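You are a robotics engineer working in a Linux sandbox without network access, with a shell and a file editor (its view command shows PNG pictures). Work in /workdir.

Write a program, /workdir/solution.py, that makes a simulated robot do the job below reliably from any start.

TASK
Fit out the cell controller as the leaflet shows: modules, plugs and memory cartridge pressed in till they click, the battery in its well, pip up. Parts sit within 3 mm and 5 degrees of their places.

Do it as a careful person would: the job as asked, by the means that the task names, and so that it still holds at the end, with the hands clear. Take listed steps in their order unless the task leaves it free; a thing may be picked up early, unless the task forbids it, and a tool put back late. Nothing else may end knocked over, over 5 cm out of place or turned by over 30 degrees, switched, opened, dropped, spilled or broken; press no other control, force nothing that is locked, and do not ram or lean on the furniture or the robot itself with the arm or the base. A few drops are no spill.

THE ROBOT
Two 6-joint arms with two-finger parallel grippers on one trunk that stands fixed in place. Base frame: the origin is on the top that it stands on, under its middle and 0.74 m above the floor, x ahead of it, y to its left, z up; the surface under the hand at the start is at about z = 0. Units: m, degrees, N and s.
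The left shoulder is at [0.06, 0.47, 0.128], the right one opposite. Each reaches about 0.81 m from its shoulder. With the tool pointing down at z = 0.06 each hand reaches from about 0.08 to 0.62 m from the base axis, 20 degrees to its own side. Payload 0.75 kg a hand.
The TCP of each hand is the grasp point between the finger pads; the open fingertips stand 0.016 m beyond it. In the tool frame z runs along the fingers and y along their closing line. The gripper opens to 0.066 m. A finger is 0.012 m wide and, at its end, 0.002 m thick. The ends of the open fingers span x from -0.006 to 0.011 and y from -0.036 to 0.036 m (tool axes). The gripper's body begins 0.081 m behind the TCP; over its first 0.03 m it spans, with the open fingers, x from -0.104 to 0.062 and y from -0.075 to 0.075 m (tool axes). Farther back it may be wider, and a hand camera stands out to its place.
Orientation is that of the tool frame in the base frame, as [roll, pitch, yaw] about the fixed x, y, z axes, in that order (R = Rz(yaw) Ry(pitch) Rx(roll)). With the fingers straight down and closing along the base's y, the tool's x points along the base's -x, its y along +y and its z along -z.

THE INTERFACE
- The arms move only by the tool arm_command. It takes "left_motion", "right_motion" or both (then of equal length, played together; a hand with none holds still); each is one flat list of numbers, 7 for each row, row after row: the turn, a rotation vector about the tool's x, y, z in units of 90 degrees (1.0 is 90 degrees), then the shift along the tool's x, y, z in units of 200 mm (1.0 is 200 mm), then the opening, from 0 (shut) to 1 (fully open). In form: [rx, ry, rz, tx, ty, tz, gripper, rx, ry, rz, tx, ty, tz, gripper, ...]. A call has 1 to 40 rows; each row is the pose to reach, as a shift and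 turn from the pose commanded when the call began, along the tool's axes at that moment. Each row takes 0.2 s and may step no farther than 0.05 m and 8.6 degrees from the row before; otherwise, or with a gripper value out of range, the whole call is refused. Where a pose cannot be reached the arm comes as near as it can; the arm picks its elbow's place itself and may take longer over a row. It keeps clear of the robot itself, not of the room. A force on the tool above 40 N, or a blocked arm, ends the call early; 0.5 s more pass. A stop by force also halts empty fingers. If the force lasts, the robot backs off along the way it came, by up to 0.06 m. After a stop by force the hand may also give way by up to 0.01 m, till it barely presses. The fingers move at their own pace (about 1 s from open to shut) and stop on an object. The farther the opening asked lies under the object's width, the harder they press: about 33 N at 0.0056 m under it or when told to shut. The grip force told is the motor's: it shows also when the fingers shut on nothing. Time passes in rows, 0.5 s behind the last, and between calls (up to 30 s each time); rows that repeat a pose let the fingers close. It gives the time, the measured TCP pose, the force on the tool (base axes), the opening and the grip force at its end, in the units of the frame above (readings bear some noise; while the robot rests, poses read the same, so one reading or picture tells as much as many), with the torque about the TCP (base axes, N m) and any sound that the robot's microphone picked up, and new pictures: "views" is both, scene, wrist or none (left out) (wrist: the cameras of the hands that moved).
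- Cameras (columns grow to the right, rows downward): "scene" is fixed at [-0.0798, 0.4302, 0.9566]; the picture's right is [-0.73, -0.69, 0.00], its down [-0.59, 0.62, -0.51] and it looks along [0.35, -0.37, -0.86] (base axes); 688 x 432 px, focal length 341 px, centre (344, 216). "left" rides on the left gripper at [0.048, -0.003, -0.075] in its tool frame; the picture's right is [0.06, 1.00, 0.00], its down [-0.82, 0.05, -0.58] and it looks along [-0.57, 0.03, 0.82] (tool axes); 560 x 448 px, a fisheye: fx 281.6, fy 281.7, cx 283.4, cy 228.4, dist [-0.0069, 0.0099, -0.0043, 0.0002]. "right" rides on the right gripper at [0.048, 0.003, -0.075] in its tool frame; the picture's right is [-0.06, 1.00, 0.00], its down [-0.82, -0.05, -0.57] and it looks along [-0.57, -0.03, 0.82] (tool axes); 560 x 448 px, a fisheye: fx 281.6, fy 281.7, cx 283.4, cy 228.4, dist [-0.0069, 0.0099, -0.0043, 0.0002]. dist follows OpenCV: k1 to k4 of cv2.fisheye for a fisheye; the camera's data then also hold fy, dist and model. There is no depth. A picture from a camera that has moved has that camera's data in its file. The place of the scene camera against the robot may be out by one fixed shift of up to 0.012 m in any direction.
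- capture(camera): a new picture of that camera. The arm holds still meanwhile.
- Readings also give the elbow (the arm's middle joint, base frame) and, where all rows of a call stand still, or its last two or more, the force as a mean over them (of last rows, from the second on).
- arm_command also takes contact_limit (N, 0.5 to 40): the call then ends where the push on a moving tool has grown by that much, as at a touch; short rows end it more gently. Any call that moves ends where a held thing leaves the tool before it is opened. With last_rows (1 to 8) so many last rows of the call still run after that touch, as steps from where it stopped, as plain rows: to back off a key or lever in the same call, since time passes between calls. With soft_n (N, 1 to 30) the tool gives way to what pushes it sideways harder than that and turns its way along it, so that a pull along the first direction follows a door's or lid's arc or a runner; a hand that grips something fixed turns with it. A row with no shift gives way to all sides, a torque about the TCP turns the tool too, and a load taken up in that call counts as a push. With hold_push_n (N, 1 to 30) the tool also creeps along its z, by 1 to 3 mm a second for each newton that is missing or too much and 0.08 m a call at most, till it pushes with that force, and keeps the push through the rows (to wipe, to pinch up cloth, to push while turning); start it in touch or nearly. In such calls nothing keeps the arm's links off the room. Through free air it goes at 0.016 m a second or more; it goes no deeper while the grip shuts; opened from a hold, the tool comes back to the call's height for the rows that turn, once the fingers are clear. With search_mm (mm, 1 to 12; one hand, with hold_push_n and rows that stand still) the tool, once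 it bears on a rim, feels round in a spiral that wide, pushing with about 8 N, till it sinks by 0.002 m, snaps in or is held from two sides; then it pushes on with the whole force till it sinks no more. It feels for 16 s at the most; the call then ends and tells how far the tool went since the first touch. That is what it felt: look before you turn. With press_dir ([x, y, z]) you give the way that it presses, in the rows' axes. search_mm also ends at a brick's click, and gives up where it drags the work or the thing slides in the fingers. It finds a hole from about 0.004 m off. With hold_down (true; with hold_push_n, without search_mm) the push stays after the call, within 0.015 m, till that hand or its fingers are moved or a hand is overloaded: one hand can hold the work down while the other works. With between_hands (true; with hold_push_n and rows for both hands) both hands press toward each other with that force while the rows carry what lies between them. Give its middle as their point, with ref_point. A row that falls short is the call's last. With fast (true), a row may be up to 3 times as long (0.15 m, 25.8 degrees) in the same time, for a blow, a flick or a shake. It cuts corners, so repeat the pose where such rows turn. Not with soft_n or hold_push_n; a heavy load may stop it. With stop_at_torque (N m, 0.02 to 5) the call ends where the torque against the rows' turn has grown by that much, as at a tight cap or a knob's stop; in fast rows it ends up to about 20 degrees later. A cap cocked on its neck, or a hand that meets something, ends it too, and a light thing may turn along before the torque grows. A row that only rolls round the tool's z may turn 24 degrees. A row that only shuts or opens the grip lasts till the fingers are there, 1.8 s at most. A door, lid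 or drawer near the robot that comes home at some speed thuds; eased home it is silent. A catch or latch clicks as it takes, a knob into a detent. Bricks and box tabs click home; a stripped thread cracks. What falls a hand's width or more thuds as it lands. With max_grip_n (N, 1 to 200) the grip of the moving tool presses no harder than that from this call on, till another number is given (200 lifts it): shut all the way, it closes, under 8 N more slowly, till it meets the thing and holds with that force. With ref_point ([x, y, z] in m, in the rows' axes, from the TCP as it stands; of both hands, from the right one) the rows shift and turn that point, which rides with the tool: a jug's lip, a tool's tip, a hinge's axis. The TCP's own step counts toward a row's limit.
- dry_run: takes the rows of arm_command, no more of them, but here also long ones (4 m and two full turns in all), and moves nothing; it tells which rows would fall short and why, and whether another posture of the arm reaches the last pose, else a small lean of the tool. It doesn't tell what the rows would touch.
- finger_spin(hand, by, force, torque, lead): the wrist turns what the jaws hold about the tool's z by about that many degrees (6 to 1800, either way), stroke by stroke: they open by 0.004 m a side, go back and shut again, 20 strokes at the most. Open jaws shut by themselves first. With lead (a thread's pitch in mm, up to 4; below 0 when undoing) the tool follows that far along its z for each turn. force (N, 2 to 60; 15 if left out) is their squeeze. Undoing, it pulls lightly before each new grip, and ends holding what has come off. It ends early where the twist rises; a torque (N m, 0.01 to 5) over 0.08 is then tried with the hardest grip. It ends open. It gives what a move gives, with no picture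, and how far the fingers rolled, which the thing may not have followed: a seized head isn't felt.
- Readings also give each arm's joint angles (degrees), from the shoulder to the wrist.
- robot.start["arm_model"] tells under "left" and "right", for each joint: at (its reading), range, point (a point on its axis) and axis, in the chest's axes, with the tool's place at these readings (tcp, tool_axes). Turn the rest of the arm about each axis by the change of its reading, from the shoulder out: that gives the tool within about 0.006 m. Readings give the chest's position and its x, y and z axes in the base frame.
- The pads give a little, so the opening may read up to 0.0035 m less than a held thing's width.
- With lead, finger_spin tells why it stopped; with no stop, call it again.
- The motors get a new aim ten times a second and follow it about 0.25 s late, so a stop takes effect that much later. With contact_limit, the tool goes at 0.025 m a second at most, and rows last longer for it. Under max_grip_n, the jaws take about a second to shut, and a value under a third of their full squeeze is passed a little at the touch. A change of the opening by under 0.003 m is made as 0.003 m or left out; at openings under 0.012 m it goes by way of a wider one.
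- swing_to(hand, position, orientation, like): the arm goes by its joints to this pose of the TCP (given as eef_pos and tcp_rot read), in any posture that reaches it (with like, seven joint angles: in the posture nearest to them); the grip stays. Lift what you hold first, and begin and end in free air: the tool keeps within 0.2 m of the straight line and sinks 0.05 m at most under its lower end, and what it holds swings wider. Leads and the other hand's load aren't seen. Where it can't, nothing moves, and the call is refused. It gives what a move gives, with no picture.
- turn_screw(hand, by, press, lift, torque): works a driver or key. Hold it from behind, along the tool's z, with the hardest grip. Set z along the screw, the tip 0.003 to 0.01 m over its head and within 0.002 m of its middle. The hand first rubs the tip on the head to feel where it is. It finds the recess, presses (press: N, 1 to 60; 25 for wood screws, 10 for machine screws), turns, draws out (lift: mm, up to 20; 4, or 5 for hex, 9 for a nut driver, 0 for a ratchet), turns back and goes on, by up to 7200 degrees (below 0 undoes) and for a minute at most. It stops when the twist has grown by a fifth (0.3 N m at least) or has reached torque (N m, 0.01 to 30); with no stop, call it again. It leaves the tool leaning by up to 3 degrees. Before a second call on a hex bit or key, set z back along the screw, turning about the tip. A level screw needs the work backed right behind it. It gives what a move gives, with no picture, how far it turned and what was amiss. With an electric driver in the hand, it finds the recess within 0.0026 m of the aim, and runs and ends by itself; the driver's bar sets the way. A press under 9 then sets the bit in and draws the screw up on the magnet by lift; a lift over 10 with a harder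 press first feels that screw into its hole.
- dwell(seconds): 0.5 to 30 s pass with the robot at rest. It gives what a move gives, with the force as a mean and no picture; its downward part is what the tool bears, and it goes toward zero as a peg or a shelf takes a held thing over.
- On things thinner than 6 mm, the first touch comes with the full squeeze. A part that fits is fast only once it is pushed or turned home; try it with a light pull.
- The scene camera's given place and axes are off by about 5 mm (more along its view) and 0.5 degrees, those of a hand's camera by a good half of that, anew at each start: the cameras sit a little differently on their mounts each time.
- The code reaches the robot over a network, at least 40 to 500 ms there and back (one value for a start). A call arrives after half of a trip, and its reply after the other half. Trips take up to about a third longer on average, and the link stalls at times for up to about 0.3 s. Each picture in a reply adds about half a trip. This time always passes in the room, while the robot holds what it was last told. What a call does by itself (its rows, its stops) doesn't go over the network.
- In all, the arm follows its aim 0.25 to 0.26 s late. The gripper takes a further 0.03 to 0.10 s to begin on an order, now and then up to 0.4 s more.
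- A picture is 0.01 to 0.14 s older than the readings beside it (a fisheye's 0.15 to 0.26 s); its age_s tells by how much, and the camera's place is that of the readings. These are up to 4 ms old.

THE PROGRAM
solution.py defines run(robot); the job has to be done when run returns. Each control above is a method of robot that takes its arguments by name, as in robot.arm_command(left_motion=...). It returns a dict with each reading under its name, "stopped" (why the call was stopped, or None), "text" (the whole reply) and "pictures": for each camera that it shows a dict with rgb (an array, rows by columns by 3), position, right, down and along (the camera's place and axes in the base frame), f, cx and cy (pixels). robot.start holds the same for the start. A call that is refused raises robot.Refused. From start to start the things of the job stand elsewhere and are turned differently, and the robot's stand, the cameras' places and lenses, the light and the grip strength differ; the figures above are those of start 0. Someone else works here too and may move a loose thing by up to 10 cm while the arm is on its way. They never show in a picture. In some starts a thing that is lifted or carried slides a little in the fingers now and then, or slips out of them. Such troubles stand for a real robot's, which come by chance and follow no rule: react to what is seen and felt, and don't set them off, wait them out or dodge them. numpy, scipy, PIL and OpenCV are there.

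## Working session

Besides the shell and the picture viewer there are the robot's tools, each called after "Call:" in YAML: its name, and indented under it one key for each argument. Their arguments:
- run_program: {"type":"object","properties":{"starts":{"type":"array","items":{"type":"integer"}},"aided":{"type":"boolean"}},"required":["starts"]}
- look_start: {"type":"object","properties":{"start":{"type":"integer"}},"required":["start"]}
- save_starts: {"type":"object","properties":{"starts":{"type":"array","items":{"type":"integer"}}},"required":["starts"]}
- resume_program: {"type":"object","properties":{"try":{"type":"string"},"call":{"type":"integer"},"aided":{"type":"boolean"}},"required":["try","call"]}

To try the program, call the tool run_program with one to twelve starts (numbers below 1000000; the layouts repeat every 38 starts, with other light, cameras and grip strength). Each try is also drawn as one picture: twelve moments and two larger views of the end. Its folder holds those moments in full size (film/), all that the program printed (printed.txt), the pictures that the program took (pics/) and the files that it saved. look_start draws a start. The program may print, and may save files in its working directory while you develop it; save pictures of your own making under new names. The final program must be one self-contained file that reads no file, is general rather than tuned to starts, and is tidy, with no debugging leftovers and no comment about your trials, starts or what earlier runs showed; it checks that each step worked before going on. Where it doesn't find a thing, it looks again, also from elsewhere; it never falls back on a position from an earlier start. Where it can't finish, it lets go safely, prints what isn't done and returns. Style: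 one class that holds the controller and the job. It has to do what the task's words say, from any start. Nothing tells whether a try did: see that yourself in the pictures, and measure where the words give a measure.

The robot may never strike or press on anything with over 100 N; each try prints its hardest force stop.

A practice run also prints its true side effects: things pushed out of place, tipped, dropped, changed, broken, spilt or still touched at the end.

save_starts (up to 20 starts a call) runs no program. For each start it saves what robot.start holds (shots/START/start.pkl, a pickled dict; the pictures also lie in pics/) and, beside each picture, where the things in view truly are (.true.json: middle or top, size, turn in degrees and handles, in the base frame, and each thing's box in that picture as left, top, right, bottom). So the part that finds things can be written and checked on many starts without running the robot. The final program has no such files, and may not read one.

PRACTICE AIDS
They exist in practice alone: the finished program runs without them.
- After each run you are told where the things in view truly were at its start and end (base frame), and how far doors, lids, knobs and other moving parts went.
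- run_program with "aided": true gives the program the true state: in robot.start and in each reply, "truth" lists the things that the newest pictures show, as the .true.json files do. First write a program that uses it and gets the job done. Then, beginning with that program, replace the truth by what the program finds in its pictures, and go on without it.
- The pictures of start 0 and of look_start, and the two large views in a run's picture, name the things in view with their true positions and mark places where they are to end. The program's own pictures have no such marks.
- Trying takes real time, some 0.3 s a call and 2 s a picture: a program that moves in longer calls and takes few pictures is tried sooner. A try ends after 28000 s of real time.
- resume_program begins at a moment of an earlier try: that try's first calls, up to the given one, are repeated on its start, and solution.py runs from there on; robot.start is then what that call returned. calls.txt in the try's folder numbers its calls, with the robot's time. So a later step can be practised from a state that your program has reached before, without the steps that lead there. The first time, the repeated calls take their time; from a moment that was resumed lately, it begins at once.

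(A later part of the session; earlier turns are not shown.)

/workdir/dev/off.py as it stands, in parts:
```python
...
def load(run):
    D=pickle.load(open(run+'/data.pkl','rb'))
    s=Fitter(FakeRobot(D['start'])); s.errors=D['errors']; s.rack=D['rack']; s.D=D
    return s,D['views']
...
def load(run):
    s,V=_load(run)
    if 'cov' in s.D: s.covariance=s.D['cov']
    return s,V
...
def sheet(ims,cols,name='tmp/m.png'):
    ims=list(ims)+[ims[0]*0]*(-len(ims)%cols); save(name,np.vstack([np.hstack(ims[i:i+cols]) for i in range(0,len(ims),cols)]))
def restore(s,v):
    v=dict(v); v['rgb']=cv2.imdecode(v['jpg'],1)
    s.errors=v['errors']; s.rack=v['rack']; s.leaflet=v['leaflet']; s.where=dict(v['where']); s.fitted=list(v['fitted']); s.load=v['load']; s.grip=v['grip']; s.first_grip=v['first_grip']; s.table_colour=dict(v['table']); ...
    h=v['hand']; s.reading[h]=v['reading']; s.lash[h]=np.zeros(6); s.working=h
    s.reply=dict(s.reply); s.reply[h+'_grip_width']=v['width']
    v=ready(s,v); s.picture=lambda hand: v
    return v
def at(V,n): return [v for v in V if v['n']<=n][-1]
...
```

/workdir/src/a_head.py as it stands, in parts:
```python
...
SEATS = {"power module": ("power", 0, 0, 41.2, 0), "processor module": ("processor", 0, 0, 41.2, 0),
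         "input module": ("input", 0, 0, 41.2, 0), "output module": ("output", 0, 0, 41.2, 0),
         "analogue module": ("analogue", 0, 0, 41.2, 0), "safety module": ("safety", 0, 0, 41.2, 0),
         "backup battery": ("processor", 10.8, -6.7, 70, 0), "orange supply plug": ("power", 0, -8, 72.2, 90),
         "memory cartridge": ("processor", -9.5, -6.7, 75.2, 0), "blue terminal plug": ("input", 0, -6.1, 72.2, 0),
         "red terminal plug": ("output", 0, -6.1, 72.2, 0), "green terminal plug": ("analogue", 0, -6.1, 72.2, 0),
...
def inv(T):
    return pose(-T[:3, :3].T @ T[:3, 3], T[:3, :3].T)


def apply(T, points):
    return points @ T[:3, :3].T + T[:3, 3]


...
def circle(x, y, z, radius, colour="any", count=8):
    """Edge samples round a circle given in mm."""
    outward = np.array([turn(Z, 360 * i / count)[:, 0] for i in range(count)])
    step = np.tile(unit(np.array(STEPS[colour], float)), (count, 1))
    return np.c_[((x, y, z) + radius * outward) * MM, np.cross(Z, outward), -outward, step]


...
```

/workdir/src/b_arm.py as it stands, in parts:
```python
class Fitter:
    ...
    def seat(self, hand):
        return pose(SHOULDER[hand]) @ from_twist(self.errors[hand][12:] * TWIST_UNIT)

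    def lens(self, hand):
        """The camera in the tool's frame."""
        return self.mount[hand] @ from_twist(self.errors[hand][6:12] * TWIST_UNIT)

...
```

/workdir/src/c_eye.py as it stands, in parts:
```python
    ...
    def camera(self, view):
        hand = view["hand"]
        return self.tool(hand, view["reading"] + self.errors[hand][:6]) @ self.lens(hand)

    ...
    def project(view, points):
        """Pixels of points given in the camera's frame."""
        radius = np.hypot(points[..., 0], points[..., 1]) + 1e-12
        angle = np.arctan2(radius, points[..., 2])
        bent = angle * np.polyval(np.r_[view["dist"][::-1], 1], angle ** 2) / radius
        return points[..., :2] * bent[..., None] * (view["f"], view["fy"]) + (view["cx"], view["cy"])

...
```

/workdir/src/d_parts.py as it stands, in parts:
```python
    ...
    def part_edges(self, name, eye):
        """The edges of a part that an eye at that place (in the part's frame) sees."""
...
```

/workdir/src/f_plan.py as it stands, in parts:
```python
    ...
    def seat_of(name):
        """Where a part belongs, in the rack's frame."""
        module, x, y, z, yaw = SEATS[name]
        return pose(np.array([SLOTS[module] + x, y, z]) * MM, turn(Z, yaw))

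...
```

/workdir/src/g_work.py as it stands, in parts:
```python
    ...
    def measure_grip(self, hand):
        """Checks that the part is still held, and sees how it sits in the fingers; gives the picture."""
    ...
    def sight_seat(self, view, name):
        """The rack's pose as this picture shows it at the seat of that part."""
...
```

```bash
cd /workdir && cat runs/019_start1/log.txt | sed 's/  */ /g'
```

```text
left [ -61.93 32.31 61.52 0. 86.17 -151.93] [ 0. 1. 1. 0. -1. 0.]
slow rd [-0.07 -0.14 0.27 0.09 -0.18 -0.08] lag [ 0.07 -0.21 -0.27 -0.09 -0.11 0.08] tip [-0.5 0.2 -0.2] tau [0.08 1.9 1.43 0.09 0.13 0.01]
dwell rd [-0.07 -0.15 0.37 0.09 -0.27 -0.07] lag [ 0.07 -0.19 -0.37 -0.09 -0.02 0.07] tip [-0.5 0.3 -0.6] tau [-0.09 1.27 0.83 0.04 -0.09 0.03]
dwell rd [-0.06 -0.19 0.51 0.09 -0.37 -0.06] lag [ 0.06 -0.16 -0.5 -0.09 0.08 0.06] tip [-0.5 0.5 -1. ] tau [-0.22 1.69 1.19 0.01 0.03 0.01]
dwell rd [-0.09 -0.12 0.45 0.14 -0.29 -0.1 ] lag [ 0.09 -0.22 -0.45 -0.14 0. 0.1 ] tip [-0.6 0.5 -1.3] tau [-0.33 1.38 0.7 -0.01 -0.26 0.03]
dwell rd [-0.02 -0.06 0.41 0.05 -0.26 -0.02] lag [ 0.02 -0.28 -0.41 -0.05 -0.03 0.02] tip [-0.3 0.6 -1.6] tau [ 0.29 1.08 0.51 0.16 -0.23 -0. ]
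dwell rd [-0.05 -0.04 0.62 0.09 -0.41 -0.06] lag [ 0.05 -0.3 -0.62 -0.09 0.12 0.06] tip [-0.6 0.8 -2.9] tau [-0.02 0.65 0.24 0.05 -0.2 0.01]
dwell rd [-0.05 0.07 0.57 0.14 -0.38 -0.06] lag [ 0.05 -0.41 -0.57 -0.14 0.09 0.06] tip [-0.4 0.8 -3.6] tau [-0.04 0.73 0.12 0.08 -0.33 -0. ]
zero rd [-0.05 0.07 0.6 0.14 -0.41 -0.06] lag [ 0.05 -0.42 -0.6 -0.14 0.12 0.06] tip [-0.4 0.8 -3.8] tau [-0.35 0.3 -0.1 -0.1 -0.31 0.02]
zero rd [-0.05 0.05 0.65 0.14 -0.44 -0.06] lag [ 0.05 -0.4 -0.65 -0.14 0.15 0.06] tip [-0.4 0.9 -3.9] tau [-0.11 0.56 -0.17 0.02 -0.51 0.01]
zero rd [-0.05 0.06 0.67 0.14 -0.46 -0.06] lag [ 0.05 -0.4 -0.67 -0.14 0.17 0.06] tip [-0.4 0.9 -4. ] tau [-0.3 0.45 -0.14 -0.04 -0.4 -0. ]
zero rd [-0.05 0.06 0.69 0.14 -0.48 -0.06] lag [ 0.05 -0.4 -0.68 -0.14 0.19 0.06] tip [-0.4 0.9 -4.1] tau [ 0.36 0.44 0.12 0.21 -0.17 0.02]
zero rd [-0.08 0.14 0.56 0.19 -0.35 -0.1 ] lag [ 0.08 -0.49 -0.55 -0.19 0.06 0.1 ] tip [-0.5 0.8 -4.2] tau [-0.14 -0.06 -0.25 -0.02 -0.26 -0.01]
zero rd [-0.08 0.15 0.57 0.19 -0.37 -0.1 ] lag [ 0.08 -0.49 -0.57 -0.19 0.08 0.1 ] tip [-0.5 0.8 -4.3] tau [-0.21 0.77 0.21 -0.02 -0.27 -0.03]
zero rd [-0.08 0.15 0.59 0.19 -0.39 -0.1 ] lag [ 0.08 -0.49 -0.59 -0.19 0.1 0.1 ] tip [-0.5 0.8 -4.4] tau [ 0.34 0.33 -0.07 0.18 -0.29 0.01]
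zero rd [-0.08 0.15 0.61 0.19 -0.4 -0.1 ] lag [ 0.08 -0.49 -0.6 -0.19 0.11 0.1 ] tip [-0.5 0.8 -4.5] tau [ 0.26 0.45 -0.1 0.13 -0.36 0.02]
zero rd [-0.08 0.15 0.62 0.19 -0.42 -0.1 ] lag [ 0.08 -0.49 -0.62 -0.19 0.13 0.1 ] tip [-0.5 0.8 -4.6] tau [ 0.14 0.32 -0.36 0.08 -0.54 -0.01]
zero rd [-0.08 0.15 0.62 0.19 -0.42 -0.1 ] lag [ 0.08 -0.49 -0.62 -0.19 0.13 0.1 ] tip [-0.5 0.8 -4.6] tau [ 0.24 0.22 -0.18 0.15 -0.29 0.04]
tiny rd [-0.05 0.19 0.57 0.1 -0.36 -0.05] lag [ 0.05 -0.54 -0.57 -0.1 0.07 0.05] tip [-0.5 0.8 -4.7] tau [ 0.27 0.1 -0.38 0.11 -0.45 -0. ]
tiny rd [-0.05 0.16 0.66 0.1 -0.42 -0.06] lag [ 0.05 -0.51 -0.65 -0.1 0.13 0.06] tip [-0.6 0.9 -4.9] tau [-0.04 0.46 -0.36 0.03 -0.6 -0.02]
tiny rd [-0.05 0.17 0.67 0.1 -0.44 -0.06] lag [ 0.05 -0.51 -0.67 -0.1 0.15 0.06] tip [-0.6 0.9 -5. ] tau [-0.24 0.45 -0.05 -0.08 -0.32 -0.01]
tiny rd [-0.05 0.17 0.67 0.1 -0.44 -0.06] lag [ 0.05 -0.51 -0.67 -0.1 0.15 0.06] tip [-0.6 0.9 -5. ] tau [ 0.05 0.29 -0.24 0.04 -0.41 -0. ]
tiny rd [-0.05 0.17 0.69 0.1 -0.46 -0.06] lag [ 0.05 -0.51 -0.69 -0.1 0.17 0.06] tip [-0.6 0.9 -5.1] tau [ 0.53 0.6 0.04 0.19 -0.32 -0.02]
tiny rd [-0.05 0.15 0.74 0.1 -0.49 -0.05] lag [ 0.05 -0.49 -0.74 -0.1 0.2 0.05] tip [-0.6 1. -5.2] tau [-0.14 0.38 -0.13 -0.04 -0.33 0.01]
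tiny rd [-0.05 0.15 0.74 0.1 -0.49 -0.05] lag [ 0.05 -0.49 -0.74 -0.1 0.2 0.05] tip [-0.6 1. -5.2] tau [ 0.73 0.26 -0.05 0.3 -0.21 0.03]
tiny rd [-0.05 0.15 0.76 0.1 -0.51 -0.05] lag [ 0.05 -0.49 -0.75 -0.1 0.22 0.05] tip [-0.6 1. -5.3] tau [-0.41 -0. -0.31 -0.13 -0.31 0.01]
tiny rd [-0.06 0.16 0.74 0.1 -0.5 -0.07] lag [ 0.06 -0.5 -0.74 -0.1 0.21 0.07] tip [-0.7 0.9 -5.3] tau [-0.47 -0.13 -1.06 -0.33 -0.93 -0.06]
tiny rd [-0.06 0.16 0.74 0.1 -0.5 -0.07] lag [ 0.06 -0.5 -0.74 -0.1 0.21 0.07] tip [-0.7 0.9 -5.3] tau [-0.31 0.13 -0.71 -0.23 -0.71 -0.01]
tiny10 rd [-0.05 0.15 0.77 0.1 -0.53 -0.05] lag [ 0.05 -0.5 -0.77 -0.1 0.24 0.05] tip [-0.6 1. -5.4] tau [ 0.34 -0.32 -0.96 -0. -0.72 -0.04]
tiny10 rd [-0.04 0.19 0.73 0.1 -0.52 -0.05] lag [ 0.04 -0.53 -0.73 -0.1 0.23 0.05] tip [-0.5 0.9 -5.5] tau [ 0.35 -0.52 -0.82 0.02 -0.5 -0.04]
tiny10 rd [-0.04 0.19 0.75 0.1 -0.54 -0.05] lag [ 0.04 -0.53 -0.74 -0.1 0.25 0.05] tip [-0.5 0.9 -5.6] tau [-0.34 -0.11 -0.62 -0.18 -0.53 0.03]
tiny10 rd [-0.04 0.19 0.77 0.1 -0.56 -0.05] lag [ 0.04 -0.53 -0.76 -0.1 0.27 0.05] tip [-0.5 0.9 -5.7] tau [ 0.25 -0.12 -0.65 0.06 -0.53 -0.03]
tiny10 rd [-0.05 0.22 0.75 0.1 -0.56 -0.05] lag [ 0.05 -0.56 -0.74 -0.1 0.27 0.05] tip [-0.5 0.8 -5.8] tau [ 0. 0.49 -0.12 -0.05 -0.41 0. ]
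tiny10 rd [-0.01 0.26 0.69 0.01 -0.5 -0.01] lag [ 0.01 -0.6 -0.69 -0.01 0.21 0.01] tip [-0.5 0.8 -5.9] tau [-0.38 0.54 -0.07 -0.17 -0.35 -0.03]
dwell rd [-0.01 0.26 0.69 0.01 -0.5 -0.01] lag [ 0.01 -0.6 -0.69 -0.01 0.21 0.01] tip [-0.5 0.8 -5.9] tau [ 0.2 0.68 0.04 0.09 -0.34 0.01]
dwell rd [ 0.01 0.26 0.72 0.01 -0.54 0.01] lag [-0.01 -0.6 -0.72 -0.01 0.25 -0.01] tip [-0.3 0.9 -6.1] tau [ 0.47 -0.02 -0.25 0.15 -0.23 -0.01]
dwell rd [ 0.01 0.26 0.72 0.01 -0.54 0.01] lag [-0.01 -0.6 -0.72 -0.01 0.25 -0.01] tip [-0.3 0.9 -6.1] tau [-0.2 0.01 -0.41 -0.12 -0.4 -0.01]
dwell rd [ 0.01 0.26 0.74 0.01 -0.56 0.01] lag [-0.01 -0.61 -0.73 -0.01 0.27 -0.01] tip [-0.3 0.9 -6.2] tau [-0.04 0.09 -0.22 -0.09 -0.25 0. ]
dwell rd [-0.01 0.36 0.59 0.06 -0.42 -0.02] lag [ 0.01 -0.7 -0.59 -0.06 0.13 0.02] tip [-0.3 0.8 -6.3] tau [-0. 0.17 -0.14 -0.03 -0.23 0.01]
dwell rd [-0.01 0.37 0.62 0.06 -0.45 -0.02] lag [ 0.01 -0.71 -0.62 -0.06 0.16 0.02] tip [-0.3 0.8 -6.5] tau [-0.12 0.2 -0.28 -0.08 -0.36 -0.02]
j5 +1 rd [-0.01 0.37 0.62 0.06 -0.45 -0.02] lag [ 0.01 -0.71 -0.62 -0.06 0.26 0.02] tip [-0.3 0.8 -6.5] tau [-0.18 -0.18 -0.25 -0.08 -0.15 0.01]
j5 +1 rd [-0.01 0.35 0.68 0.06 -0.49 -0.01] lag [ 0.01 -0.69 -0.67 -0.06 0.4 0.01] tip [-0.3 0.9 -6.6] tau [0.39 1.38 2.47 0.17 1.37 0.01]
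j5 +1 rd [-0.04 0.39 0.61 0.06 -0.46 -0.05] lag [ 0.04 -0.73 -0.6 -0.06 0.47 0.05] tip [-0.5 0.6 -6.6] tau [0.09 0.97 2.2 0.04 1.34 0.03]
j5 +1 rd [-0.03 0.33 0.61 -0.11 0.14 -0.03] lag [ 0.03 -0.68 -0.6 0.11 -0.03 0.03] tip [-1.9 2.2 -6.1] tau [ 0.54 -1.91 -3.67 0.13 -2.11 0.01]
j5 +1 rd [-0.03 0.33 0.59 -0.11 0.15 -0.03] lag [ 0.03 -0.67 -0.59 0.11 0.06 0.03] tip [-1.9 2.2 -6. ] tau [ 0.08 0.15 -0.06 -0.06 -0.13 -0.02]
j5 +1 rd [-0.03 0.33 0.59 -0.11 0.15 -0.03] lag [ 0.03 -0.67 -0.59 0.11 0.16 0.03] tip [-1.9 2.2 -6. ] tau [ 0.09 -0.4 -0.87 -0.04 -0.56 -0.01]
j5 +1 rd [-0.03 0.33 0.61 -0.11 0.14 -0.03] lag [ 0.03 -0.68 -0.6 0.11 0.27 0.03] tip [-1.9 2.2 -6.1] tau [ 0.42 0.14 0.48 0.07 0.4 -0.04]
j5 +1 rd [-0.02 0.39 0.52 0.03 0.44 -0.03] lag [ 0.02 -0.73 -0.51 -0.03 0.07 0.03] tip [-1.7 3.1 -6.1] tau [ 0.15 -1.34 -2.08 0.04 -1.06 -0.03]
j5 -1 rd [-0.02 0.41 0.48 0.03 0.45 -0.03] lag [ 0.02 -0.75 -0.48 -0.03 -0.04 0.03] tip [-1.7 3. -6.1] tau [-0.27 -0.23 -1.63 -0.17 -1.18 0.04]
j5 -1 rd [-0.02 0.38 0.5 0.03 0.45 -0.03] lag [ 0.02 -0.73 -0.5 -0.03 -0.14 0.03] tip [-1.7 3.1 -6. ] tau [ 0.26 -1.05 -2.77 0.02 -1.77 -0.03]
j5 -1 rd [-0.01 0.34 0.57 0.03 0.22 -0.02] lag [ 0.01 -0.68 -0.56 -0.03 -0.01 0.02] tip [-1.4 2.6 -5.9] tau [-0.04 0.39 0.3 0.01 -0.11 0.03]
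j5 -1 rd [-0.01 0.39 0.49 0.03 0.24 -0.02] lag [ 0.01 -0.73 -0.48 -0.03 -0.13 0.02] tip [-1.3 2.4 -6. ] tau [0.34 0.64 0.62 0.12 0.07 0.02]
j5 -1 rd [-0.01 0.39 0.49 0.03 0.24 -0.02] lag [ 0.01 -0.73 -0.48 -0.03 -0.23 0.02] tip [-1.3 2.4 -6. ] tau [ 0.4 -0.64 -2.15 0.17 -1.63 -0.01]
j5 -1 rd [-0.02 0.41 0.44 0.03 0.27 -0.03] lag [ 0.02 -0.75 -0.43 -0.03 -0.36 0.03] tip [-1.3 2.3 -5.9] tau [-0.14 -0.57 -1.86 -0.03 -1.39 0.03]
j5 -1 rd [-0.01 0.45 0.38 0.02 0.06 -0.01] lag [ 0.01 -0.79 -0.38 -0.02 -0.25 0.01] tip [-0.8 1.5 -6. ] tau [ 0.4 0.64 0.51 0.16 -0.06 0.02]
j5 -1 rd [-0.01 0.45 0.38 0.02 0.06 -0.01] lag [ 0.01 -0.79 -0.38 -0.02 -0.35 0.01] tip [-0.8 1.5 -6. ] tau [-0.32 0.23 0.26 -0.15 -0.06 -0.01]
j5 -1 rd [ 0.01 0.47 0.37 0.02 -0.17 0. ] lag [-0.01 -0.81 -0.36 -0.02 -0.22 -0. ] tip [-0.3 0.8 -6.1] tau [-0.15 0.59 0.56 -0.04 0.02 -0.01]
j5 -1 rd [ 0. 0.49 0.35 0.02 -0.17 -0. ] lag [-0. -0.84 -0.34 -0.02 -0.32 0. ] tip [-0.3 0.7 -6.2] tau [-0.07 0.31 0.59 -0.01 0.21 0.01]
j5 -1 rd [ 0.01 0.44 0.44 -0.03 -0.3 0.01] lag [-0.01 -0.78 -0.43 0.03 -0.29 -0.01] tip [-0.3 0.6 -6.2] tau [ 0.4 -0.29 -1.79 0.17 -1.53 0.03]
j5 -1 rd [-0.03 0.36 0.55 0.05 -0.6 -0.04] lag [ 0.03 -0.7 -0.55 -0.05 -0.09 0.04] tip [-0.1 0. -6.1] tau [ 0.04 0.53 0.61 0.01 0.11 -0.02]
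```

```bash
cd /workdir && python3 - <<'E'
import pickle
D=pickle.load(open('runs/019_start1/data.pkl','rb'))
for n,kw,r in D['log'][-24:]:
    print(n,r['t'],r['left_eef_pos'],r['left_tcp_rot'],r['left_force'],r['left_torque'],r['left_joint angles'])
E
```

```text
dwell 73.5 [0.2997, 0.0209, 0.1239] [179.8, 0.4, -90.0] [-0.5, 1.8, 0.1] [0.05, -0.02, -0.01] [62.0, 32.6, 0.0, 62.2, 0.0, 85.7, 151.9]
dwell 74.7 [0.2997, 0.0209, 0.1238] [179.8, 0.4, -90.0] [-0.5, 1.1, 0.2] [0.04, -0.06, 0.0] [62.0, 32.6, 0.0, 62.2, 0.0, 85.7, 151.9]
dwell 80.5 [0.2997, 0.0208, 0.1237] [179.8, 0.5, -90.0] [-0.5, 0.9, 0.4] [0.04, -0.02, 0.01] [62.0, 32.6, 0.0, 62.2, 0.0, 85.7, 151.9]
dwell 86.2 [0.2997, 0.0208, 0.1235] [179.8, 0.5, -90.0] [-0.6, 1.7, 0.4] [0.01, -0.02, -0.02] [61.9, 32.6, 0.0, 62.2, 0.0, 85.7, 151.9]
arm_command 87.2 [0.2997, 0.0208, 0.1235] [179.8, 0.5, -90.0] [0.0, 0.7, -0.3] [0.03, 0.0, 0.01] [61.9, 32.7, 0.0, 62.2, 0.0, 85.7, 151.9]
arm_command 88.2 [0.2997, 0.0209, 0.1234] [179.8, 0.5, -90.0] [3.0, -7.3, 3.0] [0.16, 0.1, 0.01] [61.9, 32.6, 0.0, 62.2, 0.0, 85.6, 151.9]
arm_command 89.1 [0.2995, 0.0206, 0.1234] [179.8, 0.5, -90.0] [3.4, -6.9, 2.2] [0.17, 0.08, 0.03] [61.9, 32.6, 0.0, 62.2, 0.0, 85.6, 151.9]
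arm_command 90.1 [0.2981, 0.0222, 0.1239] [179.4, 0.9, -90.0] [-6.6, 10.1, -4.2] [-0.2, -0.2, 0.01] [61.9, 32.7, 0.0, 62.1, 0.1, 86.3, 151.9]
arm_command 91.0 [0.2981, 0.0222, 0.124] [179.4, 0.9, -90.0] [-0.4, 0.5, 0.3] [0.04, -0.07, -0.02] [61.9, 32.7, 0.0, 62.1, 0.1, 86.3, 151.9]
arm_command 92.0 [0.2981, 0.0222, 0.124] [179.4, 0.9, -90.0] [-1.5, 2.5, -0.8] [0.02, -0.07, -0.01] [61.9, 32.7, 0.0, 62.1, 0.1, 86.3, 151.9]
arm_command 93.0 [0.2981, 0.0222, 0.1239] [179.4, 0.9, -90.0] [0.1, -1.8, 0.1] [-0.03, -0.11, -0.04] [61.9, 32.7, 0.0, 62.1, 0.1, 86.3, 151.9]
arm_command 94.0 [0.2983, 0.0231, 0.1239] [179.4, 1.2, -90.0] [-3.1, 5.3, -2.9] [-0.13, -0.08, -0.03] [61.9, 32.7, 0.0, 62.1, 0.0, 86.5, 151.9]
arm_command 95.0 [0.2983, 0.023, 0.1239] [179.4, 1.2, -90.0] [-3.0, 6.6, -0.9] [-0.19, -0.19, 0.04] [61.9, 32.7, 0.0, 62.0, 0.0, 86.6, 151.9]
arm_command 95.9 [0.2983, 0.0231, 0.124] [179.4, 1.2, -90.0] [-5.2, 8.8, -2.5] [-0.19, -0.18, -0.03] [61.9, 32.7, 0.0, 62.0, 0.0, 86.6, 151.9]
arm_command 96.9 [0.2986, 0.0226, 0.1241] [179.5, 1.0, -90.0] [0.4, -0.7, 1.3] [0.23, 0.14, 0.03] [61.9, 32.7, 0.0, 62.0, 0.0, 86.4, 151.9]
arm_command 97.8 [0.2987, 0.0224, 0.124] [179.5, 1.0, -90.0] [0.1, -1.7, 1.7] [0.21, 0.09, 0.02] [61.9, 32.7, 0.0, 62.0, 0.0, 86.4, 151.9]
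arm_command 98.8 [0.2987, 0.0224, 0.124] [179.5, 1.0, -90.0] [-4.4, 6.6, -1.1] [0.04, 0.04, -0.01] [61.9, 32.7, 0.0, 62.0, 0.0, 86.4, 151.9]
arm_command 99.7 [0.2987, 0.0223, 0.1241] [179.5, 1.0, -90.0] [-3.0, 6.1, -1.0] [0.03, 0.03, 0.03] [61.9, 32.7, 0.0, 62.0, 0.0, 86.4, 151.9]
arm_command 100.7 [0.2992, 0.0215, 0.124] [179.6, 0.8, -90.0] [-0.2, -1.4, 1.8] [0.25, 0.13, 0.02] [61.9, 32.7, 0.0, 62.0, 0.0, 86.1, 151.9]
arm_command 101.7 [0.2992, 0.0215, 0.124] [179.6, 0.8, -90.0] [1.1, -0.7, 1.0] [0.26, 0.12, -0.01] [61.9, 32.7, 0.0, 62.0, 0.0, 86.1, 151.9]
arm_command 102.6 [0.2997, 0.0208, 0.1239] [179.7, 0.6, -90.0] [1.0, -1.2, 1.7] [0.24, 0.15, -0.01] [61.9, 32.7, 0.0, 62.0, 0.0, 85.9, 151.9]
arm_command 103.6 [0.2997, 0.0207, 0.1238] [179.7, 0.6, -90.0] [1.2, -2.0, 1.1] [0.22, 0.13, 0.01] [61.9, 32.7, 0.0, 62.0, 0.0, 85.9, 151.9]
arm_command 104.5 [0.2997, 0.0206, 0.1238] [179.7, 0.5, -90.0] [-4.1, 5.9, -0.3] [0.09, 0.05, 0.03] [61.9, 32.7, 0.0, 62.0, 0.0, 85.9, 151.9]
arm_command 105.5 [0.2999, 0.02, 0.1239] [179.9, 0.3, -90.0] [0.8, -1.6, 1.5] [0.21, 0.12, -0.02] [61.9, 32.7, 0.0, 62.0, 0.0, 85.6, 151.9]
```

```bash
cd /workdir && sed -n 94,122p runs/018_start1/log.txt | sed 's/  */ /g';  sed -n 123,190p runs/018_start1/log.txt | sed 's/  */ /g' | cut -d' ' -f1,2,4-9,11-16 | awk 'NR>22'
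```

```text
j1 +1 rd [0.1 0.42 0.12 0.16 0.4 0.19] lag [ 0.12 -0.99 -0.08 0.1 -0.35 -0.01] tip [ 0.4 2.4 -4.3]
right [ 74.25 11.14 94.55 0. 74.31 -15.75] [ 0. 1. 1. 0. -1. -1.]
settle rd [ 0.03 0.16 0.28 0.04 -0.21 -0.38] lag [-0.03 -0.37 -0.26 -0.04 -0.08 0.18] tip [-0.5 -0.5 -2.5]
settle rd [ 0.04 0. 0.46 -0.07 -0.58 0.06] lag [-0.04 -0.22 -0.43 0.07 0.29 -0.26] tip [-0.1 -0.2 -2.3]
settle rd [ 0.04 0. 0.41 -0. -0.42 -0.26] lag [-0.04 -0.22 -0.39 0. 0.13 0.06] tip [-0.4 -0.5 -2.1]
settle rd [ 0.01 -0.04 0.56 -0.1 -0.54 0.04] lag [-0.01 -0.17 -0.54 0.1 0.25 -0.24] tip [-0. -0.9 -2.5]
settle rd [-0.02 -0. 0.22 -0.07 -0.34 -0. ] lag [ 0.02 -0.21 -0.2 0.07 0.05 -0.2 ] tip [ 0.4 0. -1.1]
slow5 rd [-0.02 -0.02 0.15 -0.1 -0.15 0.01] lag [ 0.02 -0.2 -0.12 0.1 -0.14 -0.01] tip [ 0.4 -0.3 -0.6]
slow5 rd [-0.02 -0.13 0.46 -0.04 -0.55 0.09] lag [ 0.02 -0.09 -0.43 0.04 0.26 -0.09] tip [ 0.2 -0.4 -1.4]
slow5 rd [ 0.03 -0.08 0.43 -0.1 -0.38 0.16] lag [-0.03 -0.14 -0.41 0.1 0.09 -0.16] tip [-0.1 -0.8 -1.6]
slow5 rd [-0.03 -0.09 0.13 0.03 -0.13 0.06] lag [ 0.03 -0.12 -0.11 -0.03 -0.16 -0.06] tip [ 0.1 -0.2 0. ]
slow5 rd [-0.02 0.25 -0.15 0.04 0.12 0.07] lag [ 0.02 -0.46 0.17 -0.04 -0.41 -0.07] tip [ 0.1 0.3 -1. ]
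slow15 rd [ 0.02 0.12 -0.08 -0.03 0.06 0.13] lag [-0.02 -0.33 0.11 0.03 -0.35 -0.13] tip [ 0. 0.2 -0.4]
slow15 rd [ 0.04 -0.14 0.45 0. -0.31 0.14] lag [-0.04 -0.08 -0.43 -0. 0.02 -0.14] tip [-0.6 -1. -1.3]
slow15 rd [-0.01 0.1 0.04 -0.13 -0.07 0.22] lag [ 0.01 -0.31 -0.02 0.13 -0.22 -0.22] tip [ 0.5 -0.1 -0.9]
slow15 rd [ 0.01 -0.12 0.23 -0.04 -0.33 0.22] lag [-0.01 -0.1 -0.2 0.04 0.04 -0.22] tip [ 0.1 0. -0.3]
slow15 rd [-0.01 0.18 -0.21 0.01 0.35 -0.12] lag [ 0.01 -0.39 0.23 -0.01 -0.64 0.12] tip [ 0. -0.2 -0.2]
step -0.6 rd [-0.01 0.18 -0.15 -0.06 0.17 -0.09] lag [ 0.01 -0.39 0.17 0.06 -0.46 0.09] tip [ 0.3 0.1 -0.5]
step -1.2 rd [ 0.01 0.2 -0.24 -0.08 0.33 -0.06] lag [-0.01 -0.42 0.27 0.08 -0.62 0.06] tip [ 0.2 0. -0.2]
step -1.8 rd [ 0.01 0.23 -0.18 -0.09 0.24 -0.06] lag [-0.01 -0.44 0.2 0.09 -0.53 0.06] tip [ 0.2 0. -0.7]
step -2.4 rd [-0.02 0.21 -0.21 0.01 0.32 -0.13] lag [ 0.02 -0.42 0.24 -0.01 -0.61 0.13] tip [ 0.1 -0.1 -0.4]
step -3.0 rd [ 0.06 0.24 -0.17 -0.08 0.23 -0.02] lag [-0.06 -0.45 0.2 0.08 -0.52 0.02] tip [-0.1 0.1 -0.8]
step -3.6 rd [-0.01 0.27 -0.06 0.01 0.11 -0.11] lag [ 0.01 -0.48 0.08 -0.01 -0.4 0.11] tip [ 0. -0.1 -1.6]
step -4.2 rd [-0.01 0.23 -0.07 0.01 0.15 -0.22] lag [ 0.01 -0.45 0.09 -0.01 -0.44 0.22] tip [-0. -0.2 -1.3]
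step -4.8 rd [-0.02 0.24 -0.02 -0.01 0.19 -0.21] lag [ 0.02 -0.46 0.04 0.01 -0.48 0.21] tip [-0. -0.6 -1.6]
step -5.4 rd [-0.02 0.21 -0.03 -0.01 0.24 -0.22] lag [ 0.02 -0.42 0.06 0.01 -0.53 0.22] tip [ 0. -0.7 -1.3]
step -6.0 rd [-0. 0.29 -0.1 -0.01 0.21 -0.2 ] lag [ 0. -0.51 0.12 0.01 -0.5 0.2 ] tip [ 0. -0.3 -1.6]
step -6.6 rd [ 0.01 0.26 -0.1 -0.01 0.26 -0.19] lag [-0.01 -0.47 0.13 0.01 -0.55 0.19] tip [-0.1 -0.4 -1.3]
step -7.2 rd [-0.02 0.25 -0.13 0.01 0.2 -0.23] lag [ 0.02 -0.46 0.15 -0.01 -0.49 0.23] tip [ 0.1 -0.1 -1.1]
j4 +1 [ 0.04 0.23 0.38 -0.08 -0.32 lag [-0.01 -0.69 -0.22 0.17 0.23
j4 +1 [ 0.03 0.22 0.41 -0.08 -0.34 lag [-0.01 -0.68 -0.26 0.27 0.25
j4 +1 [ 0.03 0.2 0.44 -0.08 -0.35 lag [-0. -0.66 -0.28 0.37 0.26
j4 +1 [ 0.05 0.17 0.5 -0.11 -0.29 lag [-0.03 -0.63 -0.35 0.5 0.2
j4 +1 [ 0.04 0.21 0.41 0.42 -0.19 lag [-0.02 -0.67 -0.25 0.06 0.1
j4 +1 [ 0.04 0.21 0.41 0.42 -0.19 lag [-0.02 -0.67 -0.25 0.16 0.1
j4 -1 [ 0.04 0.2 0.39 0.42 -0.17 lag [-0.02 -0.67 -0.24 0.07 0.09
j4 -1 [ 0.04 0.22 0.37 0.42 -0.17 lag [-0.02 -0.68 -0.22 -0.04 0.08
j4 -1 [ 0.04 0.22 0.37 0.42 -0.17 lag [-0.02 -0.68 -0.22 -0.13 0.08
j4 -1 [ 0. 0.22 0.41 0.09 -0.19 lag [ 0.02 -0.68 -0.26 0.1
j4 -1 [-0.01 0.22 0.4 0.09 -0.19 0.16] [ 0.03 -0.69 -0.25 -0. 0.1
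j4 -1 [-0.01 0.21 0.44 0.09 -0.21 0.16] [ 0.04 -0.68 -0.29 -0.1 0.13
j4 -1 [-0.02 0.2 0.48 0.09 -0.24 0.16] [ 0.04 -0.66 -0.32 -0.2 0.15
j4 -1 [-0.03 0.21 0.47 0.09 -0.24 0.14] [ 0.06 -0.67 -0.32 -0.3 0.15
j4 -1 [-0.03 0.21 0.47 0.09 -0.24 0.14] [ 0.06 -0.67 -0.32 -0.4 0.15
j4 +1 [-0.04 0.19 0.5 0.09 -0.25 0.14] [ 0.06 -0.65 -0.34 -0.3 0.16
j4 +1 [-0.04 0.19 0.5 0.09 -0.25 0.14] [ 0.06 -0.65 -0.34 -0.2 0.16
j4 +1 [-0.04 0.19 0.5 0.09 -0.25 0.14] [ 0.06 -0.65 -0.34 -0.1 0.16
j4 +1 [-0.02 0.25 0.41 0.06 -0.12 0.16] [ 0.05 -0.71 -0.26 0.03 0.04
j4 +1 [-0.02 0.26 0.42 0.06 -0.14 0.16] [ 0.05 -0.72 -0.27 0.13 0.05
j4 +1 [ 0.02 0.22 0.47 -0.04 -0.18 lag [ 0. -0.68 -0.32 0.32
j4 +1 [-0.01 0.19 0.5 0.11 0.07 0.26] [ 0.04 -0.65 -0.34 0.28 -0.16
j1 +1 [-0.01 0.18 0.48 0.11 0.09 0.26] [ 0.08 -0.65 -0.33 0.28 -0.17
j1 +1 [-0.01 0.2 0.46 0.11 0.09 0.26] [ 0.11 -0.66 -0.31 0.28 -0.18
j1 +1 [0.01 0.21 0.43 0.11 0.12 0.38] [ 0.14 -0.67 -0.28 0.28 -0.2
j1 +1 [0.01 0.21 0.43 0.11 0.12 0.38] [ 0.18 -0.67 -0.28 0.28 -0.2
j1 +1 [0.23 0.21 0.44 0.11 0.11 0.5 lag [-0. -0.67 -0.28 0.28 -0.2
j1 +1 [0.24 0.2 0.44 0.11 0.11 0.61] [ 0.03 -0.66 -0.29 0.27 -0.2
j1 -1 [0.24 0.2 0.44 0.11 0.11 0.61] [-0.01 -0.66 -0.29 0.27 -0.2 -0.38]
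j1 -1 [0.24 0.22 0.42 0.11 0.12 0.61] [-0.06 -0.68 -0.27 0.27 -0.21 -0.38]
j1 -1 [0.24 0.22 0.42 0.11 0.12 0.61] [-0.1 -0.68 -0.27 0.27 -0.21 -0.38]
j1 -1 [0.25 0.23 0.39 0.11 0.13 0.62] [-0.14 -0.7 -0.24 0.27 -0.21 -0.39]
j1 -1 [0.25 0.23 0.39 0.11 0.13 0.62] [-0.18 -0.7 -0.24 0.27 -0.21 -0.39]
j1 -1 [0.25 0.23 0.39 0.11 0.13 0.62] [-0.22 -0.7 -0.24 0.27 -0.21 -0.39]
j1 -1 [0.25 0.23 0.39 0.11 0.13 0.62] [-0.26 -0.7 -0.24 0.27 -0.21 -0.39]
j1 -1 [0.25 0.23 0.39 0.11 0.13 0.52] [-0.3 -0.7 -0.24 0.28 -0.21 -0.29]
j1 -1 [0.16 0.25 0.38 0.11 0.13 0.43] [-0.26 -0.71 -0.22 0.28 -0.22 -0.21]
j1 +1 [0.16 0.25 0.38 0.11 0.13 0.43] [-0.22 -0.71 -0.22 0.28 -0.22 -0.21]
j1 +1 [0.11 0.28 0.37 0.11 0.1 0.38] [-0.12 -0.74 -0.22 0.28 -0.19 -0.15]
j1 +1 [0.11 0.29 0.35 0.11 0.11 0.38] [-0.09 -0.76 -0.2 0.28 -0.2 -0.15]
j1 +1 [0.11 0.29 0.34 0.11 0.13 0.38] [-0.05 -0.75 -0.18 0.28 -0.22 -0.16]
j1 +1 [0.12 0.31 0.31 0.11 0.14 0.39] [-0.01 -0.77 -0.16 0.28 -0.22 -0.16]
j1 +1 [0.12 0.31 0.31 0.11 0.14 0.39] [ 0.03 -0.77 -0.16 0.28 -0.22
j1 +1 [0.13 0.3 0.32 0.11 0.13 0.4 lag [ 0.06 -0.76 -0.17 0.28
```

```bash
cd /workdir && for r in 1 5 8 35; do echo "== $r"; awk '/ miss /{n++; last=$0} / sunk /{sub(/\] \[.*/,"]",last); print n, last, "|", $0; n=0} /DONE|TROUBLE|lost|SLID|after|sits/{print "      " $0} /snap/{print "      snap at", prev} /push/{prev=$0}' runs/015_start$r/log.txt | grep -v "no grip" | cut -c1-130 | sed 's/  */ /g' | grep -v "sits\|after" | head -75; done 2>&1 | sed -n 40,200p
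```

```text
 575 DONE blue terminal plug err [-0.7 -4.9 0.2] tilt 0/0 t=1321
5 614 miss [-0.09 0.065 -0.055] | 615 sunk 2.2 [1.9, 3.8, 11.7]
 snap at 623 push 28 3.1 [0.3, -1.0, 24.2] False
 629 DONE red terminal plug err [-1.3 -4.9 0.2] tilt 0/0 t=1456
== 5
4 113 miss [-0.218 0.2 0.487] | 114 sunk 2.2 [1.5, -0.6, 4.4]
 snap at 120 push 20 2.8 [0.6, -2.0, 14.0] False
 126 DONE power module err [-2.1 0.6 0.2] tilt 0/0 t=301
8 154 miss [-1.94 0.45 -0.2 ] | 156 sunk 2.4 [-0.1, 0.0, 7.0]
 snap at 163 push 24 4.1 [-1.1, 3.3, 20.5] False
 169 DONE processor module err [-1.9 0.6 0.2] tilt 0/0 t=393
 174 TROUBLE input module it does not lie as it did
 179 TROUBLE input module it does not lie as it did
 184 TROUBLE input module it does not lie as it did
 194 grip 0.43 0.48 SLID [1.2 0.2 5.6] err [-4.4 -0.4 2.3] tilt 95/90
 202 TROUBLE input module it does not lie as it did
 223 grip 0.45 0.51 SLID [-0.1 -0.3 21.4] err [-1.6 0.2 -2.8] tilt 1/1
8 231 miss [-0.31 -0.57 2.12] | 232 sunk 2.2 [1.1, -1.4, 5.8]
 snap at 238 push 20 3.5 [1.5, -2.8, 16.9] False
 242 grip 0.43 0.47 SLID [ 2.1 0.4 18.3] err [-0.4 2.1 0.1] tilt 2/2
 244 DONE input module err [-1.8 0.6 -0.8] tilt 0/2 t=548
6 270 miss [0.437 0.315 0.029] | 271 sunk 1.4 [0.2, 0.9, 5.8]
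3 275 miss [-0.222 -0.242 -0.426] | 276 sunk 2.4 [0.4, -0.3, 6.8]
 snap at 282 push 20 4.0 [-0.7, -6.2, 19.1] False
 288 DONE output module err [-1.6 1.6 0.2] tilt 0/0 t=657
 298 grip 0.60 0.78 SLID [ 2.9 -0.1 3.7] err [-1.2 1.7 0.7] tilt 0/0
4 312 miss [-0.04 0.2 -1.56] | 313 sunk 1.0 [0.2, 0.7, 5.4]
8 322 miss [ 1.37 -1.17 -1.06] | 324 sunk 2.1 [0.7, 0.6, 6.1]
 snap at 330 push 20 4.0 [-0.9, -5.6, 16.4] False
 336 DONE analogue module err [-1.5 1.6 0.2] tilt 0/0 t=765
 361 TROUBLE safety module it does not lie as it did
3 373 miss [-0.09 0.28 1.01] | 374 sunk 2.1 [0.7, 1.1, 8.5]
 snap at 380 push 20 4.5 [-1.6, -10.8, 21.0] False
 386 DONE safety module err [-1.4 1.6 0.2] tilt 0/0 t=872
 395 grip 0.54 0.56 SLID [ 0.7 0.1 20.6] err [-2.3 2.5 -2.4] tilt 4/1
 396 grip 0.58 0.62 SLID [ 1.6 0.1 19.2] err [-2.2 3. 1.1] tilt 4/4
8 404 miss [-0.001 -0.276 0.25 ] | 405 sunk -3.2 [-0.6, 4.1, 18.5]
8 414 miss [-0.094 -0.491 0.319] | 415 sunk -1.9 [-0.6, 1.4, 18.5]
 416 grip 0.62 0.62 SLID [ 2. 0.1 19.1] err [-1.8 3.3 -0. ] tilt 2/1
6 422 miss [-0.39 -0.452 0.614] | 423 sunk -3.1 [-0.7, 3.9, 18.5]
 428 grip 0.50 0.55 SLID [ 3.3 0.1 34. ] err [ -2.2 1.8 -16.3] tilt 15/2
 431 grip 0.60 0.66 SLID [ 1.8 0.1 33.6] err [ -1.5 6. -16.2] tilt 6/18
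8 436 miss [ 0.222 0.185 -0.904] | 437 sunk 5.8 [1.2, -3.2, 3.4]
 442 DONE backup battery err [-0.6 5.7 -7. ] tilt 0/44 t=1009
 450 grip 0.62 0.66 SLID [ 1.9 -0.3 13.4] err [-1.6 3.1 -2.6] tilt 92/90
 462 grip 0.44 0.48 SLID [-0.4 0.1 14.1] err [-1.6 4.5 -3.1] tilt 90/90
 472 grip 0.54 0.55 SLID [ 1.2 0.3 14.4] err [-2. 0.5 -2.9] tilt 90/91
 481 grip 0.49 0.56 SLID [-0.1 0.2 15.6] err [-2.3 0.1 -4.1] tilt 90/90
 521 grip 0.38 0.40 SLID [ 0.2 0.2 20.6] err [-2. 0.5 -3.6] tilt 2/0
 522 grip 0.46 0.48 SLID [ 2.4 0.4 17.3] err [-2.4 1. -0.6] tilt 2/2
4 526 miss [ 0.112 -0.023 -0.669] | 527 sunk 1.8 [-0.6, -0.5, 10.2]
7 535 miss [-0.093 -0.058 0.325] | 536 sunk 1.9 [-0.2, 1.4, 10.2]
5 542 miss [ 0.191 -0.278 0.832] | 543 sunk 2.0 [-1.0, 2.8, 10.7]
 snap at 548 push 16 3.5 [-1.0, 2.9, 15.7] False
 554 DONE orange supply plug err [-2.1 1.5 -0.8] tilt 0/3 t=1262
 583 grip 0.36 0.73 SLID [ 5.5 0.2 19.2] err [-1.5 2.7 -0.2] tilt 0/1
4 597 miss [0.4 0.09 1.43] | 598 sunk 2.3 [0.5, 4.1, 12.3]
 snap at 605 push 24 2.9 [-0.3, 3.5, 25.6] False
 611 DONE memory cartridge err [-1.7 0. 0.2] tilt 0/1 t=1384
6 649 miss [-0.02 -0.14 1.29] | 650 sunk -1.2 [0.5, 1.2, 13.5]
5 656 miss [-0.14 -0.22 1.47] | 657 sunk -0.6 [1.3, 2.5, 11.7]
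7 665 miss [ 0.326 -0.417 -0.912] | 666 sunk 2.1 [1.3, 4.1, 7.5]
 snap at 673 push 24 2.7 [0.9, -2.4, 18.1] False
 679 DONE blue terminal plug err [-1.9 1.6 0.2] tilt 0/1 t=1542
== 8
5 85 miss [-0.023 -0.441 -0.458] | 86 sunk 1.7 [-1.1, 1.5, 8.4]
3 90 miss [ 0.02 -0.032 -0.218] | 91 sunk 1.5 [0.3, 2.1, 7.2]
4 96 miss [ 0.321 0.21 -0.4 ] | 97 sunk 2.5 [-0.9, 1.9, 7.0]
 snap at 104 push 24 3.9 [-1.2, 0.2, 22.8] False
 110 DONE power module err [ 2.1 -0.1 0.2] tilt 0/0 t=256
3 142 miss [-0.201 0.22 -0.864] | 143 sunk 2.0 [-0.5, 1.6, 6.6]
 snap at 149 push 20 4.1 [-1.0, 3.6, 15.6] False
 155 DONE processor module err [2.2 0.9 0.2] tilt 0/1 t=349
 180 TROUBLE input module it does not lie as it did
 185 TROUBLE input module it does not lie as it did
 192 TROUBLE input module it does not lie as it did
 199 TROUBLE input module it does not lie as it did
 210 TROUBLE input module it faces the other way
 213 TROUBLE input module it does not lie as it did
8 234 miss [-0.476 0.081 -0.442] | 235 sunk 2.9 [0.3, -1.8, 7.9]
 snap at 241 push 20 3.4 [0.9, -2.9, 20.5] False
 247 DONE input module err [2.4 0.9 0.2] tilt 0/0 t=543
8 298 miss [-0.15 2.83 -2.55] | 300 sunk 0.2 [2.9, -5.4, 12.3]
7 308 miss [-0.601 -0.16 -0.179] | 309 sunk 2.9 [0.7, -0.6, 6.8]
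 snap at 315 push 20 3.2 [-0.6, -0.8, 20.1] False
 321 DONE output module err [ 2.5 -0.1 0.2] tilt 0/0 t=732
7 348 miss [-0.35 0.47 1.35] | 349 sunk 1.8 [0.8, -0.2, 8.5]
3 353 miss [ 0.003 -0.104 0.383] | 354 sunk 1.9 [0.8, 1.6, 8.3]
5 360 miss [-0.231 0.382 -0.308] | 361 sunk 1.5 [0.6, 0.9, 8.2]
 snap at 369 push 28 4.1 [-1.0, -3.7, 26.5] False
 375 DONE analogue module err [ 2.6 -0.1 0.2] tilt 0/0 t=853
 383 grip 0.55 0.57 SLID [-2.1 0.1 8.2] err [-1.2 0.2 1.5] tilt 93/90
4 400 miss [ 0.076 -0.097 0.668] | 401 sunk 1.0 [0.9, -0.9, 8.1]
6 408 miss [-0.228 0.55 -0.672] | 409 sunk 1.3 [0.2, 0.3, 7.7]
2 412 miss [-0.058 -0.173 -0.923] | 413 sunk 3.2 [0.4, 3.3, 11.0]
 snap at 420 push 24 4.5 [-0.9, -3.3, 22.6] False
 426 DONE safety module err [ 2.7 -0.1 0.2] tilt 0/0 t=964
 432 lost backup battery [0.143 0.182 0.013]
 432 TROUBLE backup battery something has been moved
 452 grip 0.68 0.69 SLID [ 2.4 0.1 16. ] err [ 1.8 -0.3 1.2] tilt 3/1
7 455 miss [ 0.486 -0.077 -0.009] | 456 sunk 4.2 [0.0, 1.1, 5.4]
 458 grip 0.49 0.64 SLID [ 0.7 0.3 16.1] err [2.9 0.8 1. ] tilt 7/1
 461 DONE backup battery err [ 2.6 1. -5. ] tilt 0/1 t=1041
== 35
 71 lost memory cartridge [0.239 0.126 0.006]
 78 lost green terminal plug [ 0.17 -0.245 0.007]
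 78 lost safety module [ 0.002 -0.167 0.013]
 78 lost orange supply plug [0.169 0.3 0.007]
 78 lost memory cartridge [0.336 0.193 0.006]
 78 lost blue terminal plug [ 0.233 -0.163 0.007]
 78 lost backup battery [0.138 0.154 0.013]
 78 lost red terminal plug [ 0.371 -0.279 0.007]
 78 lost processor module [-0.012 0.123 0.022]
 78 lost output module [ 0.25 -0.065 0.013]
 78 lost input module [0.068 0.283 0.013]
 78 lost yellow terminal plug [ 0.05 -0.254 0.007]
 78 lost power module [0.256 0.107 0.022]
 111 TROUBLE power module not found: processor module
 144 lost safety module [ 0.001 -0.165 0.013]
 144 lost memory cartridge [0.094 0.209 0.006]
 144 lost green terminal plug [ 0.211 -0.366 0.007]
 144 lost orange supply plug [0.16 0.302 0.01 ]
 144 lost blue terminal plug [ 0.234 -0.164 0.007]
 144 lost analogue module [ 0.197 -0.251 0.013]
 144 lost backup battery [0.138 0.154 0.013]
 144 lost red terminal plug [ 0.373 -0.28 0.007]
 144 lost output module [ 0.25 -0.066 0.013]
 144 lost input module [0.068 0.282 0.013]
 144 lost yellow terminal plug [ 0.049 -0.252 0.007]
 144 lost power module [-0.007 0.118 0.029]
 148 lost memory cartridge [0.09 0.287 0.006]
 165 lost red terminal plug [ 0.255 -0.088 0.007]
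 176 TROUBLE power module not found: output module, red terminal plug
 209 lost orange supply plug [0.171 0.301 0.007]
 209 lost memory cartridge [0.095 0.21 0.006]
 209 lost green terminal plug [ 0.209 -0.366 0.01 ]
 209 lost safety module [ 0.002 -0.168 0.013]
 209 lost blue terminal plug [ 0.233 -0.164 0.007]
 209 lost analogue module [ 0.196 -0.25 0.013]
 209 lost backup battery [0.137 0.156 0.013]
 209 lost red terminal plug [ 0.371 -0.279 0.007]
 209 lost processor module [ 0.249 -0.06 0.026]
 209 lost input module [0.069 0.283 0.013]
 209 lost yellow terminal plug [ 0.051 -0.256 0.01 ]
 209 lost power module [0.002 0.132 0.029]
 209 TROUBLE power module there is no clear way
 217 lost red terminal plug [ 0.259 -0.084 0.007]
 244 lost green terminal plug [ 0.212 -0.364 0.007]
 244 lost safety module [ 0.002 -0.169 0.013]
 244 lost memory cartridge [0.095 0.204 0.006]
 244 lost orange supply plug [0.169 0.3 0.007]
 244 lost blue terminal plug [ 0.234 -0.162 0.007]
 244 lost analogue module [ 0.197 -0.25 0.013]
 244 lost backup battery [0.137 0.154 0.013]
 244 lost red terminal plug [ 0.371 -0.278 0.007]
 244 lost processor module [ 0.247 -0.077 0.029]
 244 lost input module [0.068 0.283 0.013]
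 244 lost yellow terminal plug [ 0.05 -0.253 0.007]
 244 lost power module [-0.007 0.118 0.029]
7 296 miss [0.164 0.302 0.243] | 297 sunk 2.7 [-0.4, 1.6, 6.8]
 snap at 304 push 24 3.7 [-0.8, 4.1, 21.7] False
```

```bash
cd /workdir && grep -l "search_mm\|hold_push" runs/*/solution.py dev/*.py; grep -h "search_mm\|hold_push" dev/*.py | cut -c1-220; grep -h -i "spiral\|sank\|felt" runs/*/log.txt runs/*/printed.txt 2>/dev/null | cut -c1-250 | head -20
```

```text
(no output)
```

```bash
cd /workdir && cat > dev/t13.py <<'E'
exec(open('dev/off.py').read())
def show(s,v,name,size=440,r=0.045):
    h=v['hand']; s.measure_grip(h); seat=s.sight_seat(v,name); cam=s.camera(v)
    M=inv(cam)@seat@s.seat_of(name); c=s.project(v,M[:3,3]); R=r*v['f']/np.linalg.norm(M[:3,3])
    S=size/(2*R); A=np.array([[S,0,size/2-S*c[0]],[0,S,size/2-S*c[1]]])
    g=np.clip(255*(v['rgb']/255.)**0.6,0,255).astype(np.uint8)
    im=cv2.warpAffine(g,A,(size,size),flags=cv2.INTER_CUBIC)
    def dots(M,E,col):
        for u in s.project(v,apply(M,E[:,:3]))*S+A[:,2]: cv2.circle(im,np.int32(u*16),14,col,-1,cv2.LINE_AA,4)
    G=inv(s.lens(h))@s.grip; dots(G,s.part_edges(name,inv(G)[:3,3]),(255,0,255))
    if 'module' not in name:
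        m=SEATS[name][0]+' module'; G=inv(cam)@seat@s.seat_of(m); dots(G,s.part_edges(m,inv(G)[:3,3]),(255,255,0))
    return np.ascontiguousarray(im[::-1,::-1])
if __name__=='__main__':
    ims=[]
    for r,ns in (('015_start5',(396,404,649,665)),('015_start1',(347,351))):
        s,V=load('runs/'+r); s.loud=1
        for n in ns:
            v=restore(s,at(V,n)); ims.append(show(s,v,s.load))
    sheet(ims,3)
E
python3 dev/t13.py
```

```text
seat 0.48 [-0.633 -0.159 -1.217 -0.409  0.068  0.04 ]
seat 0.49 [-0.566  0.386 -1.576 -0.366 -0.142 -0.064]
seat 0.61 [ 0.913  0.298 -0.243 -0.134 -0.074  0.131]
seat 0.63 [0.614 0.596 0.429 0.091 0.024 0.147]
seat 0.73 [ 1.293  0.789 -1.584 -0.355  0.302  0.057]
seat 0.69 [ 1.455  0.816 -1.02  -0.325  0.153 -0.   ]
```

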